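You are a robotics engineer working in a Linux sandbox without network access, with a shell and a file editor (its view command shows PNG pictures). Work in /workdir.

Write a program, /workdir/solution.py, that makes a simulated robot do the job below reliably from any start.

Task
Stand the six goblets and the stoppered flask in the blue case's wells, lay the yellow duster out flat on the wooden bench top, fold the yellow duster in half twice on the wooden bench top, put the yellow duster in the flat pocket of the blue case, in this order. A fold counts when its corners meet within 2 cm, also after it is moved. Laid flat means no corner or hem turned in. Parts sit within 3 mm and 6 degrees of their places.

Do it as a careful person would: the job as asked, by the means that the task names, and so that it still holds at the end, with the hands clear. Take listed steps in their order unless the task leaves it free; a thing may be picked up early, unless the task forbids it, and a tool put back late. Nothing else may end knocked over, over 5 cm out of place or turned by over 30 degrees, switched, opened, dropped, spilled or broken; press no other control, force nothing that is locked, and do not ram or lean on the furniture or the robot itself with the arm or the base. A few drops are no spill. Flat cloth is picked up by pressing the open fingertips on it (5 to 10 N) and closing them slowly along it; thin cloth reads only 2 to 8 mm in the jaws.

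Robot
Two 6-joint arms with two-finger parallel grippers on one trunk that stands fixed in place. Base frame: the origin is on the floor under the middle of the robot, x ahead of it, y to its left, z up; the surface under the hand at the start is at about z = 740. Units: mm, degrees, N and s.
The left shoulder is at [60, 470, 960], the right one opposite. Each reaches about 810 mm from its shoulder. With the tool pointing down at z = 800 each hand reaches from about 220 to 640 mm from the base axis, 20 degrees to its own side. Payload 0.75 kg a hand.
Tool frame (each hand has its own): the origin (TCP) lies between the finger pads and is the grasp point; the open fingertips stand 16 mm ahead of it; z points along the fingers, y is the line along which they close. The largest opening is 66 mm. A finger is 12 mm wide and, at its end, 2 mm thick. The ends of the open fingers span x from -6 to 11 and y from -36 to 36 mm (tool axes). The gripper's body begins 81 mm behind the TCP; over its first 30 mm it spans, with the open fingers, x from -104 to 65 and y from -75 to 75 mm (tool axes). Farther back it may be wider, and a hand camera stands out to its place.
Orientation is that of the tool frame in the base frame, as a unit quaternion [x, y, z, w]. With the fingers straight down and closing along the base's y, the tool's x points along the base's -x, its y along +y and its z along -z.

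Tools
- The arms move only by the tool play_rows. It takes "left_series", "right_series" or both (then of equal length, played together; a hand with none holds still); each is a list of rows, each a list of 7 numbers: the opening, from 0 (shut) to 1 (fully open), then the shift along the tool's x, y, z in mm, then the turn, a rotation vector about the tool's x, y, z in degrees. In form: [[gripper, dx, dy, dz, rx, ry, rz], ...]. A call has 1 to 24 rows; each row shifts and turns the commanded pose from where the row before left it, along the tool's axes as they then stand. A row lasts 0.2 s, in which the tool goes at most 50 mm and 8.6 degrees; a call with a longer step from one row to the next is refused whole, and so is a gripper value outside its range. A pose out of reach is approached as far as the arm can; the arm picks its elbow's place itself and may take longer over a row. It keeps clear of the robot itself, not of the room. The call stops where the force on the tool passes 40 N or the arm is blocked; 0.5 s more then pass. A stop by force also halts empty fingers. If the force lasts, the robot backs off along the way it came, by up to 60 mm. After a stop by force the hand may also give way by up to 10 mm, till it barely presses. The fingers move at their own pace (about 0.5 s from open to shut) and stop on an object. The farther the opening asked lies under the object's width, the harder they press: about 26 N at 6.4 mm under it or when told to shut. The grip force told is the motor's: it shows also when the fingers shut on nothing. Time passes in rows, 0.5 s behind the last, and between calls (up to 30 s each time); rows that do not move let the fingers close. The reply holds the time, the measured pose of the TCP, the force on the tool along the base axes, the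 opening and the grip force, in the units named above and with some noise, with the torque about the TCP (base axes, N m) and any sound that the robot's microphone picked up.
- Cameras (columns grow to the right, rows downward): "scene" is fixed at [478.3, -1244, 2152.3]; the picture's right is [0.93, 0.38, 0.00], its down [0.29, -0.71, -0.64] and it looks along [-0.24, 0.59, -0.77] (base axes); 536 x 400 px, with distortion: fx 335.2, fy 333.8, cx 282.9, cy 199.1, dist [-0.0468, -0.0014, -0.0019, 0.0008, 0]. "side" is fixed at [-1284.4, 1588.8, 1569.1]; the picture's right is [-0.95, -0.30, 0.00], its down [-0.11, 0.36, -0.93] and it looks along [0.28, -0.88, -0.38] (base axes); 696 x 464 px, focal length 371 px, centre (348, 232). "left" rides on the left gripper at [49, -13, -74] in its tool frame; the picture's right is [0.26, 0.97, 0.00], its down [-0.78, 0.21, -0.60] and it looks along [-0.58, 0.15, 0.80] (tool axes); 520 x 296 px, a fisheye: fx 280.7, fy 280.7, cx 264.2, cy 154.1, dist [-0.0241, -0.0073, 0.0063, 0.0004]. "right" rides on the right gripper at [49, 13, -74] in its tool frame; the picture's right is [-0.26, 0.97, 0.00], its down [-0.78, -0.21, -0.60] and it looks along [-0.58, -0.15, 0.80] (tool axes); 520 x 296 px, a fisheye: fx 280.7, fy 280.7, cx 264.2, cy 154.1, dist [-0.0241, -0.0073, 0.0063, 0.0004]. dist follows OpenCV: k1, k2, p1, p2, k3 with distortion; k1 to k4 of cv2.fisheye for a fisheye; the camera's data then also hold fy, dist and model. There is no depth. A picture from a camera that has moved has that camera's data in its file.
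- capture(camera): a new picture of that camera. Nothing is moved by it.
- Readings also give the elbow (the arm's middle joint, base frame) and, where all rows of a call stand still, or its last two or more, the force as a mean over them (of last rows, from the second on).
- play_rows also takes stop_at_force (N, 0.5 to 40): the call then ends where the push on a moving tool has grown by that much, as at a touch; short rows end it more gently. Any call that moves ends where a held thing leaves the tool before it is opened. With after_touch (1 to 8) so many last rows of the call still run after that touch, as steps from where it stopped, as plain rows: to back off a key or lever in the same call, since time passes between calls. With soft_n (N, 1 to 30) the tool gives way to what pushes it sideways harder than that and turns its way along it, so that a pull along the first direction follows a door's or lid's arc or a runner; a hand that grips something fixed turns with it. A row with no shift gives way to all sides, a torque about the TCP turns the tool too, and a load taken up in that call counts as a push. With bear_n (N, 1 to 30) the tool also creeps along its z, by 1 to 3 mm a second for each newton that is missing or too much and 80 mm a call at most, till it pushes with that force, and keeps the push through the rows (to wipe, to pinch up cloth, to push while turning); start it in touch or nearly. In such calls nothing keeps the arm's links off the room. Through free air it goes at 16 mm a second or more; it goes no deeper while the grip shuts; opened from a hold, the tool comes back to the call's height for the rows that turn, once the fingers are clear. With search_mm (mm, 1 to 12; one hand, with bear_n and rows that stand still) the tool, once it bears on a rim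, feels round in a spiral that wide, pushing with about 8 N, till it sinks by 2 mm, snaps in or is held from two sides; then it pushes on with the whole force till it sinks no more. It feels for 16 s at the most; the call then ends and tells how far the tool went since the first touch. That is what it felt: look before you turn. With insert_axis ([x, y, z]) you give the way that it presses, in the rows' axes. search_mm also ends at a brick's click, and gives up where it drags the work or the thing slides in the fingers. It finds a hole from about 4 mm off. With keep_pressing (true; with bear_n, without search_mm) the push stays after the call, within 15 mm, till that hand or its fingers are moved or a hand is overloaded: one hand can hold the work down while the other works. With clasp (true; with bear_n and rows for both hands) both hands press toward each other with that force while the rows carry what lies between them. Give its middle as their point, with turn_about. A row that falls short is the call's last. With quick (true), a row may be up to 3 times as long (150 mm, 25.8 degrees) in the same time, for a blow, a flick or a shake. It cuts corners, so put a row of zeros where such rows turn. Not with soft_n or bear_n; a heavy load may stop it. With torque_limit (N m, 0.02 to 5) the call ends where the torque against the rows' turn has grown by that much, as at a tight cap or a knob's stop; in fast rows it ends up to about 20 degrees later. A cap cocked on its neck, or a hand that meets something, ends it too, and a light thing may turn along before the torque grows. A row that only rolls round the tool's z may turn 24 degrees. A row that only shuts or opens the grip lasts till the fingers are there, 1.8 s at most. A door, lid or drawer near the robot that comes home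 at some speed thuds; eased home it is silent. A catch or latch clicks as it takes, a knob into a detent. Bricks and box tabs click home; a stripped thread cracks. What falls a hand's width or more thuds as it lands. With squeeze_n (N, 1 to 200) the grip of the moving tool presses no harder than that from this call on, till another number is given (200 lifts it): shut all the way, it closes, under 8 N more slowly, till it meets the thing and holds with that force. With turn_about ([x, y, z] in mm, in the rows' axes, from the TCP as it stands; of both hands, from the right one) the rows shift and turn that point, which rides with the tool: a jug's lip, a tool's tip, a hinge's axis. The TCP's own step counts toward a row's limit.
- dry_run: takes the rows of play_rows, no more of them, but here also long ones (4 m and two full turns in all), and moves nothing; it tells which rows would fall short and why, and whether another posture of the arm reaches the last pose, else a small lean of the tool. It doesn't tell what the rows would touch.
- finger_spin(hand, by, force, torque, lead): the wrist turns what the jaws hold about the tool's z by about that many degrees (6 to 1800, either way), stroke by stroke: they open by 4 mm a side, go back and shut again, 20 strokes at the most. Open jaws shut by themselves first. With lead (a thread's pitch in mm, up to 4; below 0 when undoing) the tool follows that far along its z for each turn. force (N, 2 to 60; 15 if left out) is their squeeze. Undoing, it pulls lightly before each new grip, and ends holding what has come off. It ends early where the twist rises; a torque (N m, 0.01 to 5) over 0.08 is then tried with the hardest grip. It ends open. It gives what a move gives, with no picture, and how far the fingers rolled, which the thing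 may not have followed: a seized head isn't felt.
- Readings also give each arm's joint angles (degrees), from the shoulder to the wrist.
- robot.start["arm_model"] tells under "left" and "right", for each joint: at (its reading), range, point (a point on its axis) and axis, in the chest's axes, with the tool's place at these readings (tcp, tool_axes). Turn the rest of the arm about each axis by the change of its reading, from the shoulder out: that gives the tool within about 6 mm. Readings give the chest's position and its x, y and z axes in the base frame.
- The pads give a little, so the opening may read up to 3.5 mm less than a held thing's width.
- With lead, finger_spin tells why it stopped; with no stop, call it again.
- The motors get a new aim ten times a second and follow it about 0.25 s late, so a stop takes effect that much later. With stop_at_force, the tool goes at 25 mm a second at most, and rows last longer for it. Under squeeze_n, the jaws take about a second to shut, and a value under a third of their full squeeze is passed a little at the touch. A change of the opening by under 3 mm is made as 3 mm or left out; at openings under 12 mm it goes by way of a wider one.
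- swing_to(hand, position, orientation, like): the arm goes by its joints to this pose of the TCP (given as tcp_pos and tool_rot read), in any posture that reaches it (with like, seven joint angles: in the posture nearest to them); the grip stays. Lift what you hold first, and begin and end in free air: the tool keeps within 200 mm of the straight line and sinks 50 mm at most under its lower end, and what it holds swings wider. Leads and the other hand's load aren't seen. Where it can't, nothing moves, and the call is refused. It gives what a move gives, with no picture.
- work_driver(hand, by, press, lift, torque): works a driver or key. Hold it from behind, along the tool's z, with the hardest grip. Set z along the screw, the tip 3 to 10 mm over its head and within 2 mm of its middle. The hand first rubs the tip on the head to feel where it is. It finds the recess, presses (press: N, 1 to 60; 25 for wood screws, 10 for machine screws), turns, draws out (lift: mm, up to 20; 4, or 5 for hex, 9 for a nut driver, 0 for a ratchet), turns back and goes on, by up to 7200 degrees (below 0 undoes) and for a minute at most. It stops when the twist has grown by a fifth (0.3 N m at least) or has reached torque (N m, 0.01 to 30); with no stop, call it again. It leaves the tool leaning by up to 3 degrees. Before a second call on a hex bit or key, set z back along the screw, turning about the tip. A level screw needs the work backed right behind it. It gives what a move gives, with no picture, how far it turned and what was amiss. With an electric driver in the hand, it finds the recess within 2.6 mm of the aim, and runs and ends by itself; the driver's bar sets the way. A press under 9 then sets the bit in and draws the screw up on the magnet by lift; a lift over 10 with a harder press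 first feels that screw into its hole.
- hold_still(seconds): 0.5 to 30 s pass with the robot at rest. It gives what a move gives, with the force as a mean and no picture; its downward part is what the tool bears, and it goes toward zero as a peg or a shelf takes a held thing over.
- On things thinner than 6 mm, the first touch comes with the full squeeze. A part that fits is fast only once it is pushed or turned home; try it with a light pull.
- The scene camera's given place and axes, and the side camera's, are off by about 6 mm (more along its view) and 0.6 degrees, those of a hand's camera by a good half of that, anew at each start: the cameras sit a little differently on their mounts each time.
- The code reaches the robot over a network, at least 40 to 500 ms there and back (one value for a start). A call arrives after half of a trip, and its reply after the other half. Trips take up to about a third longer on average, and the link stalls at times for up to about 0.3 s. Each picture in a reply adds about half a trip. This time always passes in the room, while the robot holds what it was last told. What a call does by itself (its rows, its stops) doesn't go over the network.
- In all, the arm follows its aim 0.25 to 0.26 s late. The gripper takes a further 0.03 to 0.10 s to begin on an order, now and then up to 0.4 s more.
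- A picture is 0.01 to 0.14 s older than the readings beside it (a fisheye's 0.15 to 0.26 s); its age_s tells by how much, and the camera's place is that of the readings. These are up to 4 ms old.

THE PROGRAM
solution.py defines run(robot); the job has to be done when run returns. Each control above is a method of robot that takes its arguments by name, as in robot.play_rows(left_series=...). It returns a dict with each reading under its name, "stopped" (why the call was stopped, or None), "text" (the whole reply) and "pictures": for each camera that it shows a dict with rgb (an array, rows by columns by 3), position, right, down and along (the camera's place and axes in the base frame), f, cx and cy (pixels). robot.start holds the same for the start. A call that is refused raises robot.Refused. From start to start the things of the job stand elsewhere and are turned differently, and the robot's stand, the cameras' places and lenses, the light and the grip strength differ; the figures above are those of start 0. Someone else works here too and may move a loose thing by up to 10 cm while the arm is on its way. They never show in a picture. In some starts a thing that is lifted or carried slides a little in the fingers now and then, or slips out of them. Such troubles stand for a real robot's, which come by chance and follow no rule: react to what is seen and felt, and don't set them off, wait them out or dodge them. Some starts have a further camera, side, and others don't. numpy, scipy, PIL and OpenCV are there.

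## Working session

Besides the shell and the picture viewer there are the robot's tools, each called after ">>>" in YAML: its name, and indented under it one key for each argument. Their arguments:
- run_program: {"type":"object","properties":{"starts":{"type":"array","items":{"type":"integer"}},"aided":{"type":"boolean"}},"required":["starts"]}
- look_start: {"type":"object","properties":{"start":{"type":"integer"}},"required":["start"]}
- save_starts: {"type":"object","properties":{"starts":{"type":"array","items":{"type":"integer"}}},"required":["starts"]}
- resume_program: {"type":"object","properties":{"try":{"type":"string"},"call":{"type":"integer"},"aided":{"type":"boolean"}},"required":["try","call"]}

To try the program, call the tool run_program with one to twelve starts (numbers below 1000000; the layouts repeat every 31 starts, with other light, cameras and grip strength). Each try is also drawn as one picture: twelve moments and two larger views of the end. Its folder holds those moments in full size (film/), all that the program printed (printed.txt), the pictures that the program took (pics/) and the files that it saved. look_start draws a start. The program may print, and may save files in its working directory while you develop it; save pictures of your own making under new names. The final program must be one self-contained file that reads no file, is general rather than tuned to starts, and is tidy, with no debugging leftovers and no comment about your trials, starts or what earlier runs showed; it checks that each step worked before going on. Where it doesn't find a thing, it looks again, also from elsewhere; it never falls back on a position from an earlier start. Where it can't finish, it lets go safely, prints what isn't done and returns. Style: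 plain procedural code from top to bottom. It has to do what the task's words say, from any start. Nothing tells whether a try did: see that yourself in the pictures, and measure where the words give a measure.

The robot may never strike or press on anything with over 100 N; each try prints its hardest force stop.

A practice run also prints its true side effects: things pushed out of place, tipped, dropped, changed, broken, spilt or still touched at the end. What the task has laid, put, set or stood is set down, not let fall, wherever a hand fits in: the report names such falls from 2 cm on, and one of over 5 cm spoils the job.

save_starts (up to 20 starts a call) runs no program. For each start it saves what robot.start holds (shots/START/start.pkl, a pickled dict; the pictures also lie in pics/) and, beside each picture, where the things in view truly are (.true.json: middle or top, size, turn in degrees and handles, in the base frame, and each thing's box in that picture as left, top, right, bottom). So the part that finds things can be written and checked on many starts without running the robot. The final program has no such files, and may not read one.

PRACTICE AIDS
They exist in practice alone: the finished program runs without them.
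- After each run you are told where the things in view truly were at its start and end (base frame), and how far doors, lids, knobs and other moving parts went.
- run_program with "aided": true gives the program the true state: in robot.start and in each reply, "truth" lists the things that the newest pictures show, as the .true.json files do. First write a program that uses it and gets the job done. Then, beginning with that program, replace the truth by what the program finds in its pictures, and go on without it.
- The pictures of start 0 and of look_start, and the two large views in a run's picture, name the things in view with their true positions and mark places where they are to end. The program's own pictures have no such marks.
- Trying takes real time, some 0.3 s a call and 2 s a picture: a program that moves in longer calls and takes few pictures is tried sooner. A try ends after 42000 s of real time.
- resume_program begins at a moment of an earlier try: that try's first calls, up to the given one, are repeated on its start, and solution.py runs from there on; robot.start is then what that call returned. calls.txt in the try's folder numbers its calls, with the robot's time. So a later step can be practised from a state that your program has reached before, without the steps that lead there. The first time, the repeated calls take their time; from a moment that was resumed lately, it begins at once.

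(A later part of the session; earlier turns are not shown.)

>>> run_program:
  starts: [2,14,19,4,9,13,10,24]
  aided: true

```text
start 2: the program ran to its end; ended at 2203 s after 1096 calls; force stops 0; side effects: none; picture: runs/079_start2/film.png
truly, at the start (base frame, mm): small goblet middle [305.0, -217.0, 782.0], turned -112.0 degrees; small goblet middle [479.0, -200.0, 782.0], turned -168.0 degrees; small goblet middle [372.0, -164.0, 782.0], turned -90.0 degrees; small goblet middle [386.0, -233.0, 782.0], turned 71.0 degrees; small goblet middle [505.0, -263.0, 782.0], turned -132.0 degrees; small goblet middle [431.0, -289.0, 782.0], turned -109.0 degrees; engraved flask middle [569.0, -190.0, 805.0], turned -136.0 degrees; flask stopper middle [563.0, -327.0, 751.0], turned -158.0 degrees; yellow duster middle [533.0, 387.0, 755.0], its own corners [[471.0, 319.0, 741.0], [438.0, 377.0, 758.0], [609.0, 474.0, 741.0], [569.0, 309.0, 748.0]], 31% lying open; wooden bench top top [630.0, 110.0, 740.0], turned 90.0 degrees; flat pocket of the blue case top [385.0, -17.0, 756.0], turned 90.0 degrees; goblet set board middle [445.0, -110.0, 753.0], turned -90.0 degrees; blue presentation case middle [445.0, -17.0, 767.0], turned -90.0 degrees
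truly, at the end (base frame, mm): small goblet middle [503.0, -90.0, 798.0], turned -52.0 degrees; small goblet middle [561.0, 54.0, 798.0], turned -59.0 degrees; small goblet middle [503.0, 5.0, 798.0], turned -31.0 degrees; small goblet middle [502.0, -43.0, 798.0], turned 94.0 degrees; small goblet middle [503.0, 54.0, 798.0], turned -72.0 degrees; small goblet middle [560.0, -90.0, 798.0], turned -62.0 degrees; engraved flask middle [561.0, -18.0, 821.0], turned -111.0 degrees; yellow duster middle [341.0, 276.0, 743.0], its own corners [[397.0, 134.0, 742.0], [412.0, 152.0, 744.0], [395.0, 422.0, 741.0], [402.0, 404.0, 747.0]], 50% lying open; wooden bench top top [630.0, 110.0, 740.0], turned 90.0 degrees; flat pocket of the blue case top [382.0, -18.0, 756.0], turned 90.0 degrees; goblet set board middle [445.0, -110.0, 753.0], turned -90.0 degrees
The duster is begun again: its halves came out unequal.
The duster is begun again: its halves came out unequal.
The duster is begun again: the corners do not meet after the first fold.
                        ^^^^^^^^^^^^^^^^^^^^^^^^^^^^^^^
SystemError: dev budget

start 14: the program ran to its end; ended at 1728 s after 743 calls; force stops 0; side effects: none; picture: runs/079_start14/film.png
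truly, at the start (base frame, mm): small goblet middle [320.0, -225.0, 782.0], turned -90.0 degrees; small goblet middle [308.0, -347.0, 782.0], turned -51.0 degrees; small goblet middle [453.0, -279.0, 782.0], turned -154.0 degrees; small goblet middle [379.0, -278.0, 782.0], turned 48.0 degrees; small goblet middle [460.0, -225.0, 782.0], turned -90.0 degrees; small goblet middle [492.0, -338.0, 782.0], turned 10.0 degrees; engraved flask middle [555.0, -225.0, 805.0], turned -90.0 degrees; flask stopper middle [620.0, -396.0, 751.0], turned -135.0 degrees; yellow duster middle [581.0, 344.0, 757.0], its own corners [[504.0, 335.0, 741.0], [515.0, 412.0, 741.0], [668.0, 326.0, 741.0], [557.0, 255.0, 741.0]], 27% lying open; wooden bench top top [630.0, 60.0, 740.0], turned 90.0 degrees; flat pocket of the blue case top [384.0, -67.0, 756.0], turned 90.0 degrees; goblet set board middle [445.0, -160.0, 753.0], turned -90.0 degrees; blue presentation case middle [445.0, -67.0, 767.0], turned -90.0 degrees
truly, at the end (base frame, mm): small goblet middle [502.0, -45.0, 798.0], turned -127.0 degrees; small goblet middle [501.0, -93.0, 798.0], turned -15.0 degrees; small goblet middle [561.0, 2.0, 798.0], turned 146.0 degrees; small goblet middle [559.0, -142.0, 798.0], turned 48.0 degrees; small goblet middle [501.0, -142.0, 798.0], turned -5.0 degrees; small goblet middle [503.0, 3.0, 798.0], turned 82.0 degrees; engraved flask middle [559.0, -71.0, 821.0], turned -76.0 degrees; flask stopper middle [559.0, -71.0, 882.0], turned 162.0 degrees; yellow duster middle [380.0, -64.0, 766.0], its own corners [[431.0, -9.0, 774.0], [445.0, 0.0, 758.0], [426.0, 3.0, 758.0], [427.0, 2.0, 757.0]], 23% lying open; wooden bench top top [630.0, 60.0, 740.0], turned 90.0 degrees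; flat pocket of the blue case top [381.0, -69.0, 756.0], turned 90.0 degrees; goblet set board middle [445.0, -160.0, 753.0], turned -90.0 degrees
The job is done.

start 19: the program ran to its end; ended at 1299 s after 623 calls; force stops 0; side effects: none; picture: runs/079_start19/film.png
truly, at the start (base frame, mm): small goblet middle [320.0, -275.0, 782.0], turned -90.0 degrees; small goblet middle [320.0, -360.0, 782.0], turned -90.0 degrees; small goblet middle [384.0, -306.0, 782.0], turned -37.0 degrees; small goblet middle [390.0, -360.0, 782.0], turned -90.0 degrees; small goblet middle [460.0, -275.0, 782.0], turned -90.0 degrees; small goblet middle [484.0, -383.0, 782.0], turned -72.0 degrees; engraved flask middle [555.0, -275.0, 805.0], turned -90.0 degrees; yellow duster middle [553.0, 290.0, 758.0], its own corners [[478.0, 210.0, 741.0], [478.0, 306.0, 748.0], [635.0, 355.0, 741.0], [568.0, 200.0, 741.0]], 28% lying open; wooden bench top top [630.0, 10.0, 740.0], turned 90.0 degrees; flat pocket of the blue case top [385.0, -117.0, 756.0], turned 90.0 degrees; goblet set board middle [445.0, -210.0, 753.0], turned -90.0 degrees; blue presentation case middle [445.0, -117.0, 767.0], turned -90.0 degrees
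truly, at the end (base frame, mm): small goblet middle [502.0, -98.0, 798.0], turned -101.0 degrees; small goblet middle [558.0, -195.0, 798.0], turned -78.0 degrees; small goblet middle [501.0, -194.0, 798.0], turned -67.0 degrees; small goblet middle [501.0, -147.0, 798.0], turned -77.0 degrees; small goblet middle [559.0, -50.0, 798.0], turned -114.0 degrees; small goblet middle [502.0, -50.0, 798.0], turned -35.0 degrees; engraved flask middle [558.0, -122.0, 821.0], turned -78.0 degrees; flask stopper middle [559.0, -122.0, 883.0], turned 46.0 degrees; yellow duster middle [409.0, 153.0, 742.0], its own corners [[583.0, 227.0, 743.0], [335.0, 306.0, 754.0], [237.0, 69.0, 746.0], [508.0, 77.0, 743.0]], 85% lying open; wooden bench top top [630.0, 10.0, 740.0], turned 90.0 degrees; flat pocket of the blue case top [380.0, -122.0, 756.0], turned 90.0 degrees; goblet set board middle [445.0, -210.0, 753.0], turned -90.0 degrees; blue presentation case middle [441.0, -122.0, 767.0], turned -90.0 degrees
                        ^^^^^^^^^^^^^^^^^^^^^^^^^^^^^^^
SystemError: dev budget

start 4: the program ran to its end; ended at 1597 s after 779 calls; force stops 0; side effects: none; picture: runs/079_start4/film.png
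truly, at the start (base frame, mm): small goblet middle [295.0, -262.0, 782.0], turned -166.0 degrees; small goblet middle [303.0, -333.0, 782.0], turned -4.0 degrees; small goblet middle [498.0, -204.0, 782.0], turned -86.0 degrees; small goblet middle [410.0, -313.0, 782.0], turned 13.0 degrees; small goblet middle [443.0, -256.0, 782.0], turned 39.0 degrees; small goblet middle [549.0, -399.0, 756.0], turned -2.0 degrees; engraved flask middle [587.0, -225.0, 805.0], turned 38.0 degrees; flask stopper middle [487.0, -391.0, 751.0], turned 5.0 degrees; yellow duster middle [582.0, 328.0, 755.0], its own corners [[500.0, 244.0, 751.0], [493.0, 325.0, 741.0], [648.0, 371.0, 741.0], [619.0, 240.0, 741.0]], 29% lying open; wooden bench top top [630.0, 60.0, 740.0], turned 90.0 degrees; flat pocket of the blue case top [385.0, -67.0, 756.0], turned 90.0 degrees; goblet set board middle [445.0, -160.0, 753.0], turned -90.0 degrees; blue presentation case middle [445.0, -67.0, 767.0], turned -90.0 degrees
truly, at the end (base frame, mm): small goblet middle [500.0, -144.0, 798.0], turned 96.0 degrees; small goblet middle [557.0, -143.0, 798.0], turned -4.0 degrees; small goblet middle [558.0, 0.0, 798.0], turned -111.0 degrees; small goblet middle [500.0, -47.0, 798.0], turned 48.0 degrees; small goblet middle [500.0, 1.0, 798.0], turned 26.0 degrees; small goblet middle [500.0, -95.0, 798.0], turned -165.0 degrees; engraved flask middle [558.0, -72.0, 821.0], turned 50.0 degrees; flask stopper middle [558.0, -73.0, 883.0], turned -155.0 degrees; yellow duster middle [305.0, 224.0, 741.0], its own corners [[201.0, 77.0, 716.0], [229.0, 327.0, 714.0], [469.0, 339.0, 742.0], [229.0, 261.0, 749.0]], 56% lying open; wooden bench top top [630.0, 60.0, 740.0], turned 90.0 degrees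; flat pocket of the blue case top [379.0, -71.0, 756.0], turned 90.0 degrees; goblet set board middle [445.0, -160.0, 753.0], turned -90.0 degrees
                        ^^^^^^^^^^^^^^^^^^^^^^^^^^^^^^^
SystemError: dev budget

start 9: the program ran to its end; ended at 520 s after 270 calls; force stops 0; side effects: none; picture: runs/079_start9/film.png
truly, at the start (base frame, mm): small goblet middle [324.0, -156.0, 782.0], turned 138.0 degrees; small goblet middle [320.0, -260.0, 782.0], turned -90.0 degrees; small goblet middle [405.0, -156.0, 782.0], turned -37.0 degrees; small goblet middle [401.0, -240.0, 782.0], turned -93.0 degrees; small goblet middle [475.0, -166.0, 782.0], turned 5.0 degrees; small goblet middle [460.0, -260.0, 782.0], turned -90.0 degrees; engraved flask middle [555.0, -175.0, 805.0], turned -90.0 degrees; flask stopper middle [559.0, -229.0, 771.0], turned 105.0 degrees; yellow duster middle [578.0, 420.0, 755.0], its own corners [[518.0, 352.0, 741.0], [495.0, 411.0, 768.0], [646.0, 511.0, 741.0], [614.0, 341.0, 752.0]], 28% lying open; wooden bench top top [630.0, 110.0, 740.0], turned 90.0 degrees; flat pocket of the blue case top [384.0, -17.0, 756.0], turned 90.0 degrees; goblet set board middle [445.0, -110.0, 753.0], turned -90.0 degrees; blue presentation case middle [445.0, -17.0, 767.0], turned -90.0 degrees
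truly, at the end (base frame, mm): small goblet middle [502.0, -43.0, 798.0], turned 138.0 degrees; small goblet middle [502.0, -91.0, 798.0], turned -126.0 degrees; small goblet middle [561.0, 53.0, 798.0], turned 83.0 degrees; small goblet middle [560.0, -92.0, 798.0], turned -117.0 degrees; small goblet middle [503.0, 53.0, 798.0], turned 113.0 degrees; small goblet middle [503.0, 4.0, 798.0], turned -30.0 degrees; engraved flask middle [561.0, -19.0, 821.0], turned -89.0 degrees; flask stopper middle [560.0, -17.0, 879.0], turned -14.0 degrees; yellow duster middle [605.0, 430.0, 748.0], its own corners [[503.0, 364.0, 741.0], [514.0, 426.0, 757.0], [686.0, 523.0, 741.0], [651.0, 349.0, 741.0]], 32% lying open; wooden bench top top [630.0, 110.0, 740.0], turned 90.0 degrees; flat pocket of the blue case top [382.0, -19.0, 756.0], turned 90.0 degrees
The duster is begun again: a pinch missed.
The duster is begun again: a pinch missed.
The duster is begun again: a pinch missed.
                        ^^^^^^^^^^^^^^^^^^^^^^^^^^^^^^^
SystemError: dev budget

start 13: the program ran to its end; ended at 1418 s after 697 calls; force stops 0; side effects: none; picture: runs/079_start13/film.png
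truly, at the start (base frame, mm): small goblet middle [320.0, -275.0, 782.0], turned -90.0 degrees; small goblet middle [332.0, -334.0, 782.0], turned 93.0 degrees; small goblet middle [374.0, -265.0, 782.0], turned 101.0 degrees; small goblet middle [420.0, -341.0, 782.0], turned -163.0 degrees; small goblet middle [504.0, -295.0, 782.0], turned 19.0 degrees; small goblet middle [504.0, -361.0, 782.0], turned 126.0 degrees; engraved flask middle [586.0, -266.0, 805.0], turned 74.0 degrees; flask stopper middle [386.0, -401.0, 771.0], turned -123.0 degrees; yellow duster middle [555.0, 274.0, 757.0], its own corners [[447.0, 268.0, 741.0], [501.0, 313.0, 769.0], [649.0, 287.0, 741.0], [554.0, 190.0, 741.0]], 25% lying open; wooden bench top top [630.0, 10.0, 740.0], turned 90.0 degrees; flat pocket of the blue case top [385.0, -117.0, 756.0], turned 90.0 degrees; goblet set board middle [445.0, -210.0, 753.0], turned -90.0 degrees; blue presentation case middle [445.0, -117.0, 767.0], turned -90.0 degrees
truly, at the end (base frame, mm): small goblet middle [503.0, -191.0, 798.0], turned -42.0 degrees; small goblet middle [504.0, -143.0, 798.0], turned 106.0 degrees; small goblet middle [503.0, -95.0, 798.0], turned 124.0 degrees; small goblet middle [561.0, -191.0, 798.0], turned -151.0 degrees; small goblet middle [562.0, -47.0, 798.0], turned -5.0 degrees; small goblet middle [505.0, -46.0, 798.0], turned 161.0 degrees; engraved flask middle [562.0, -119.0, 821.0], turned 83.0 degrees; flask stopper middle [562.0, -119.0, 883.0], turned -155.0 degrees; yellow duster middle [300.0, 188.0, 743.0], its own corners [[462.0, 297.0, 757.0], [224.0, 254.0, 728.0], [207.0, 18.0, 735.0], [209.0, 272.0, 742.0]], 47% lying open; wooden bench top top [630.0, 10.0, 740.0],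 turned 90.0 degrees; flat pocket of the blue case top [383.0, -118.0, 756.0], turned 90.0 degrees; goblet set board middle [445.0, -210.0, 753.0], turned -90.0 degrees; blue presentation case middle [444.0, -118.0, 767.0], turned -90.0 degrees
                        ^^^^^^^^^^^^^^^^^^^^^^^^^^^^^^^
SystemError: dev budget

start 10: the program ran to its end; ended at 1145 s after 554 calls; force stops 0; side effects: none; picture: runs/079_start10/film.png
truly, at the start (base frame, mm): small goblet middle [320.0, -225.0, 782.0], turned -90.0 degrees; small goblet middle [447.0, -221.0, 782.0], turned 29.0 degrees; small goblet middle [394.0, -347.0, 782.0], turned 39.0 degrees; small goblet middle [350.0, -282.0, 782.0], turned -166.0 degrees; small goblet middle [458.0, -311.0, 782.0], turned 89.0 degrees; small goblet middle [585.0, -356.0, 782.0], turned 30.0 degrees; engraved flask middle [550.0, -210.0, 805.0], turned 12.0 degrees; flask stopper middle [343.0, -353.0, 771.0], turned 18.0 degrees; yellow duster middle [537.0, 264.0, 760.0], its own corners [[469.0, 244.0, 741.0], [479.0, 316.0, 743.0], [641.0, 262.0, 741.0], [564.0, 185.0, 741.0]], 22% lying open; wooden bench top top [630.0, 60.0, 740.0], turned 90.0 degrees; flat pocket of the blue case top [385.0, -67.0, 756.0], turned 90.0 degrees; blue presentation case middle [445.0, -67.0, 767.0], turned -90.0 degrees; goblet set board middle [445.0, -160.0, 753.0], turned -90.0 degrees
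truly, at the end (base frame, mm): small goblet middle [502.0, -93.0, 798.0], turned -90.0 degrees; small goblet middle [560.0, 3.0, 798.0], turned -31.0 degrees; small goblet middle [559.0, -141.0, 798.0], turned 50.0 degrees; small goblet middle [502.0, -141.0, 798.0], turned 159.0 degrees; small goblet middle [502.0, -44.0, 798.0], turned 104.0 degrees; small goblet middle [502.0, 3.0, 798.0], turned 66.0 degrees; engraved flask middle [559.0, -69.0, 821.0], turned 26.0 degrees; flask stopper middle [559.0, -69.0, 883.0], turned -43.0 degrees; yellow duster middle [307.0, 248.0, 744.0], its own corners [[451.0, 377.0, 747.0], [219.0, 339.0, 735.0], [214.0, 74.0, 745.0], [268.0, 282.0, 741.0]], 49% lying open; wooden bench top top [630.0, 60.0, 740.0], turned 90.0 degrees; flat pocket of the blue case top [381.0, -69.0, 756.0], turned 90.0 degrees; goblet set board middle [445.0, -160.0, 753.0], turned -90.0 degrees
The duster is begun again: the hanging duster's lowest corner was missed.
                        ^^^^^^^^^^^^^^^^^^^^^^^^^^^^^^^
SystemError: dev budget

start 24: the program ran to its end; ended at 1340 s after 622 calls; force stops 0; side effects: none; picture: runs/079_start24/film.png
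truly, at the start (base frame, mm): small goblet middle [335.0, -293.0, 782.0], turned 47.0 degrees; small goblet middle [516.0, -243.0, 782.0], turned 160.0 degrees; small goblet middle [390.0, -175.0, 782.0], turned -90.0 degrees; small goblet middle [390.0, -260.0, 782.0], turned -90.0 degrees; small goblet middle [470.0, -154.0, 782.0], turned -14.0 degrees; small goblet middle [576.0, -353.0, 756.0], turned -1.0 degrees; engraved flask middle [544.0, -170.0, 805.0], turned 56.0 degrees; flask stopper middle [461.0, -287.0, 771.0], turned 161.0 degrees; yellow duster middle [486.0, 386.0, 758.0], its own corners [[388.0, 339.0, 746.0], [429.0, 398.0, 771.0], [577.0, 476.0, 741.0], [550.0, 327.0, 746.0]], 25% lying open; wooden bench top top [630.0, 110.0, 740.0], turned 90.0 degrees; flat pocket of the blue case top [385.0, -17.0, 756.0], turned 90.0 degrees; goblet set board middle [445.0, -110.0, 753.0], turned -90.0 degrees; blue presentation case middle [445.0, -17.0, 767.0], turned -90.0 degrees
truly, at the end (base frame, mm): small goblet middle [498.0, -92.0, 798.0], turned 119.0 degrees; small goblet middle [500.0, 5.0, 798.0], turned -164.0 degrees; small goblet middle [557.0, -92.0, 798.0], turned -78.0 degrees; small goblet middle [499.0, -43.0, 798.0], turned -54.0 degrees; small goblet middle [501.0, 52.0, 798.0], turned 93.0 degrees; small goblet middle [558.0, 52.0, 798.0], turned 127.0 degrees; engraved flask middle [558.0, -20.0, 821.0], turned 68.0 degrees; flask stopper middle [557.0, -20.0, 882.0], turned -90.0 degrees; yellow duster middle [298.0, 256.0, 748.0], its own corners [[232.0, 342.0, 757.0], [456.0, 295.0, 741.0], [270.0, 308.0, 741.0], [204.0, 121.0, 706.0]], 37% lying open; wooden bench top top [630.0, 110.0, 740.0], turned 90.0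 degrees; flat pocket of the blue case top [379.0, -19.0, 756.0], turned 90.0 degrees; goblet set board middle [445.0, -110.0, 753.0], turned -90.0 degrees
The duster is begun again: no two neighbouring corners were found.
                        ^^^^^^^^^^^^^^^^^^^^^^^^^^^^^^^
SystemError: dev budget
```

```bash
cd /workdir; cat > dg.sh <<'E'
#!/bin/bash
# dg.sh RUN : digest
for r in /workdir/runs/$1*; do echo "== ${r##*/}"; grep -h "SET DONE\|SPREAD\|MISHAP\|FLAT\|TENT\|FOLD\|PACKED\|STOPPED\|NOT CLEAR\|real time\|File\|trouble\|over the edge" $r/log.txt | sed 's/\.0\b//g; s/, /,/g; s/np.float64//g; s/corners \[\[.*\]\] //; s/ {}//; s/area [0-9]* //' | cut -c1-150; done
E
chmod +x dg.sh; ./dg.sh 079
```

```text
== 079_start10
[214 393s] SET DONE
[218 402s] SPREAD
[318 614s] MISHAP the hanging duster's lowest corner was missed
[331 645s] SPREAD
[475 964s] SPREAD
[554 1144s] SPREAD
[554 1144s] File "solution.py",line 2810,in run | File "solution.py",line 2884,in main | File "solution.py",line 2687,in run | File "solution.py",line
[554 1144s] real time 4003
== 079_start13
[201 345s] SET DONE
[204 352s] SPREAD
[469 924s] over the edge open 0.93 top 760 sides [269,263,244,256,385,341]
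[505 1000s] over the edge open 0.92 top 756 sides [269,264,251,242,384,337]
[533 1061s] SPREAD
[615 1242s] SPREAD
[697 1418s] SPREAD
[697 1418s] File "solution.py",line 2810,in run | File "solution.py",line 2884,in main | File "solution.py",line 2687,in run | File "solution.py",line
[697 1418s] real time 4166
== 079_start14
[226 475s] SET DONE
[229 480s] SPREAD
[375 837s] SPREAD
[454 1026s] SPREAD
[608 1404s] FLAT open 0.98 top 749 sides [274,273,263,271,380,385]
[632 1447s] TENT excess {'left': (11.8),'right': (nan)} along 6.9
[645 1478s] FOLD1 sides [134,281,140,279] dents [1,10,7,3] open 0.50 APART [1,5]
[699 1608s] FOLD2 sides [142,153,143,124] dents [1,8,7,7] open 0.26 APART [4,15,17,22,23,33]
[736 1711s] PACKED sides [125,135,116,145] dents [8,3,3,5] open 0.23 APART [2,18,19,21,21,23]
[743 1727s] real time 5124
== 079_start19
[249 438s] SET DONE
[253 447s] SPREAD
[352 665s] SPREAD
[429 837s] SPREAD
[623 1299s] SPREAD
[623 1299s] File "solution.py",line 2810,in run | File "solution.py",line 2884,in main | File "solution.py",line 2687,in run | File "solution.py",line
[623 1299s] real time 3508
== 079_start2
[223 390s] SET DONE
[226 395s] SPREAD
[394 773s] over the edge open 0.78 top 755 sides [170,247,188,269,335,285]
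[424 837s] over the edge open 0.79 top 751 sides [172,257,190,270,333,303]
[446 886s] SPREAD
[643 1285s] SPREAD
[853 1715s] over the edge open 0.9 top 752 sides [238,241,270,263,385,321]
[881 1772s] FLAT open 0.98 top 749 sides [271,268,270,269,385,379]
[914 1837s] TENT excess {'left': (0.5),'right': (17.2)} along 17
[923 1857s] MISHAP its halves came out unequal
[968 1954s] FLAT open 0.98 top 749 sides [264,268,271,269,383,375]
[1001 2022s] TENT excess {'left': (16.7),'right': (nan)} along 7.1
[1010 2041s] MISHAP its halves came out unequal
[1043 2103s] FLAT open 0.98 top 749 sides [264,267,273,269,384,374]
[1075 2162s] TENT excess {'left': (-7.7),'right': (-3.8)} along 8.4
[1088 2189s] FOLD1 sides [141,297,130,277] dents [8,19,10,17] open 0.50 APART [20,24]
[1089 2191s] MISHAP the corners do not meet after the first fold
[1096 2203s] SPREAD
[1096 2203s] File "solution.py",line 2810,in run | File "solution.py",line 2884,in main | File "solution.py",line 2687,in run | File "solution.py",lin
[1096 2203s] real time 6233
== 079_start24
[204 386s] SET DONE
[207 394s] SPREAD
[439 898s] MISHAP no two neighbouring corners were found
[454 931s] SPREAD
[538 1138s] SPREAD
[622 1339s] SPREAD
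[622 1339s] File "solution.py",line 2810,in run | File "solution.py",line 2884,in main | File "solution.py",line 2687,in run | File "solution.py",line
[622 1339s] real time 4360
== 079_start4
[220 412s] SET DONE
[223 417s] SPREAD
[315 619s] SPREAD
[515 1020s] SPREAD
[779 1596s] SPREAD
[779 1596s] File "solution.py",line 2810,in run | File "solution.py",line 2884,in main | File "solution.py",line 2687,in run | File "solution.py",line
[779 1596s] real time 5854
== 079_start9
[217 407s] SET DONE
[220 414s] SPREAD
[228 433s] MISHAP a pinch missed
[236 446s] SPREAD
[243 472s] MISHAP a pinch missed
[253 488s] SPREAD
[260 504s] MISHAP a pinch missed
[270 520s] SPREAD
[270 520s] File "solution.py",line 2810,in run | File "solution.py",line 2884,in main | File "solution.py",line 2687,in run | File "solution.py",line 
[270 520s] real time 766
```

```bash
cd /workdir && ls && wc -l src/*.py
```

```text
ba.py
build.sh
cal.pkl
cl.sh
crop.py
d.sh
dg.sh
ed.py
fit1.py
fit2.py
fit3.py
fric.py
fric2.py
geo.py
kin.py
lg.sh
ls.sh
maps.py
mont.py
names.py
ortho.py
pics
prep.py
runs
shots
show.py
solution.py
src
start0
trk.py
up.py
v
   433 src/a_core.py
   339 src/b_see.py
    78 src/c_room.py
   217 src/d_cloth_see.py
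   253 src/e_cloth.py
   269 src/f_flat.py
   263 src/f_fold.py
    86 src/f_pack.py
   300 src/g_set_see.py
   420 src/h_set.py
    38 src/i_run.py
     7 src/t_cloth.py
     7 src/t_fold.py
     6 src/t_fold1.py
     6 src/t_full.py
     7 src/t_lib.py
     7 src/t_pack.py
    23 src/t_pinch.py
    11 src/t_respread.py
    11 src/t_scrape.py
     5 src/t_set.py
    18 src/t_tent.py
   176 src/z_dev.py
  2980 total
```

```bash
cd /workdir && cat dg.sh d.sh build.sh && ls -d runs/079* 2>/dev/null; ls | head -50; ls tries 2>/dev/null | tail -20
```

```text
#!/bin/bash
# dg.sh RUN : digest
for r in /workdir/runs/$1*; do echo "== ${r##*/}"; grep -h "SET DONE\|SPREAD\|MISHAP\|FLAT\|TENT\|FOLD\|PACKED\|STOPPED\|NOT CLEAR\|real time\|File\|trouble\|over the edge" $r/log.txt | sed 's/\.0\b//g; s/, /,/g; s/np.float64//g; s/corners \[\[.*\]\] //; s/ {}//; s/area [0-9]* //' | cut -c1-150; done
#!/bin/bash
# d.sh RUN [extra grep -v pattern] : compact log
for r in /workdir/runs/$1*; do echo $r; grep -v "map view\| then \|case [0-9]\|  hem \|MARK\|lack \|stretch\|^\[[0-9 s]*\]  open${2:+\\|$2}" $r/log.txt | sed 's/\.0\b//g; s/, /,/g; s/ miss .*//; s/ {}//; s/np.float64//g; s/array//g; s/  */ /g; s/ down \[.*//; s/,74[12]\]/]/g' | cut -c1-165; done
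#!/bin/bash
# build.sh TESTFILE [MARK.pkl ...] : development build (the mark that fits robot.start is used)
cd /workdir; cat src/[a-s]_*.py src/z_dev.py src/t_lib.py src/$1.py > solution.py; shift
if [ -n "$1" ]; then echo "RESUME = []" >> solution.py; fi
for m in "$@"; do echo "RESUME.append('$(base64 -w0 $m)')" >> solution.py; python3 -c "import pickle;print('$m call',pickle.load(open('$m','rb'))[0])"; done
python3 -c "import solution"
runs/079_start10
runs/079_start13
runs/079_start14
runs/079_start19
runs/079_start2
runs/079_start24
runs/079_start4
runs/079_start9
ba.py
build.sh
cal.pkl
cl.sh
crop.py
d.sh
dg.sh
ed.py
fit1.py
fit2.py
fit3.py
fric.py
fric2.py
geo.py
kin.py
lg.sh
ls.sh
maps.py
mont.py
names.py
ortho.py
pics
prep.py
runs
shots
show.py
solution.py
src
start0
trk.py
up.py
v
```

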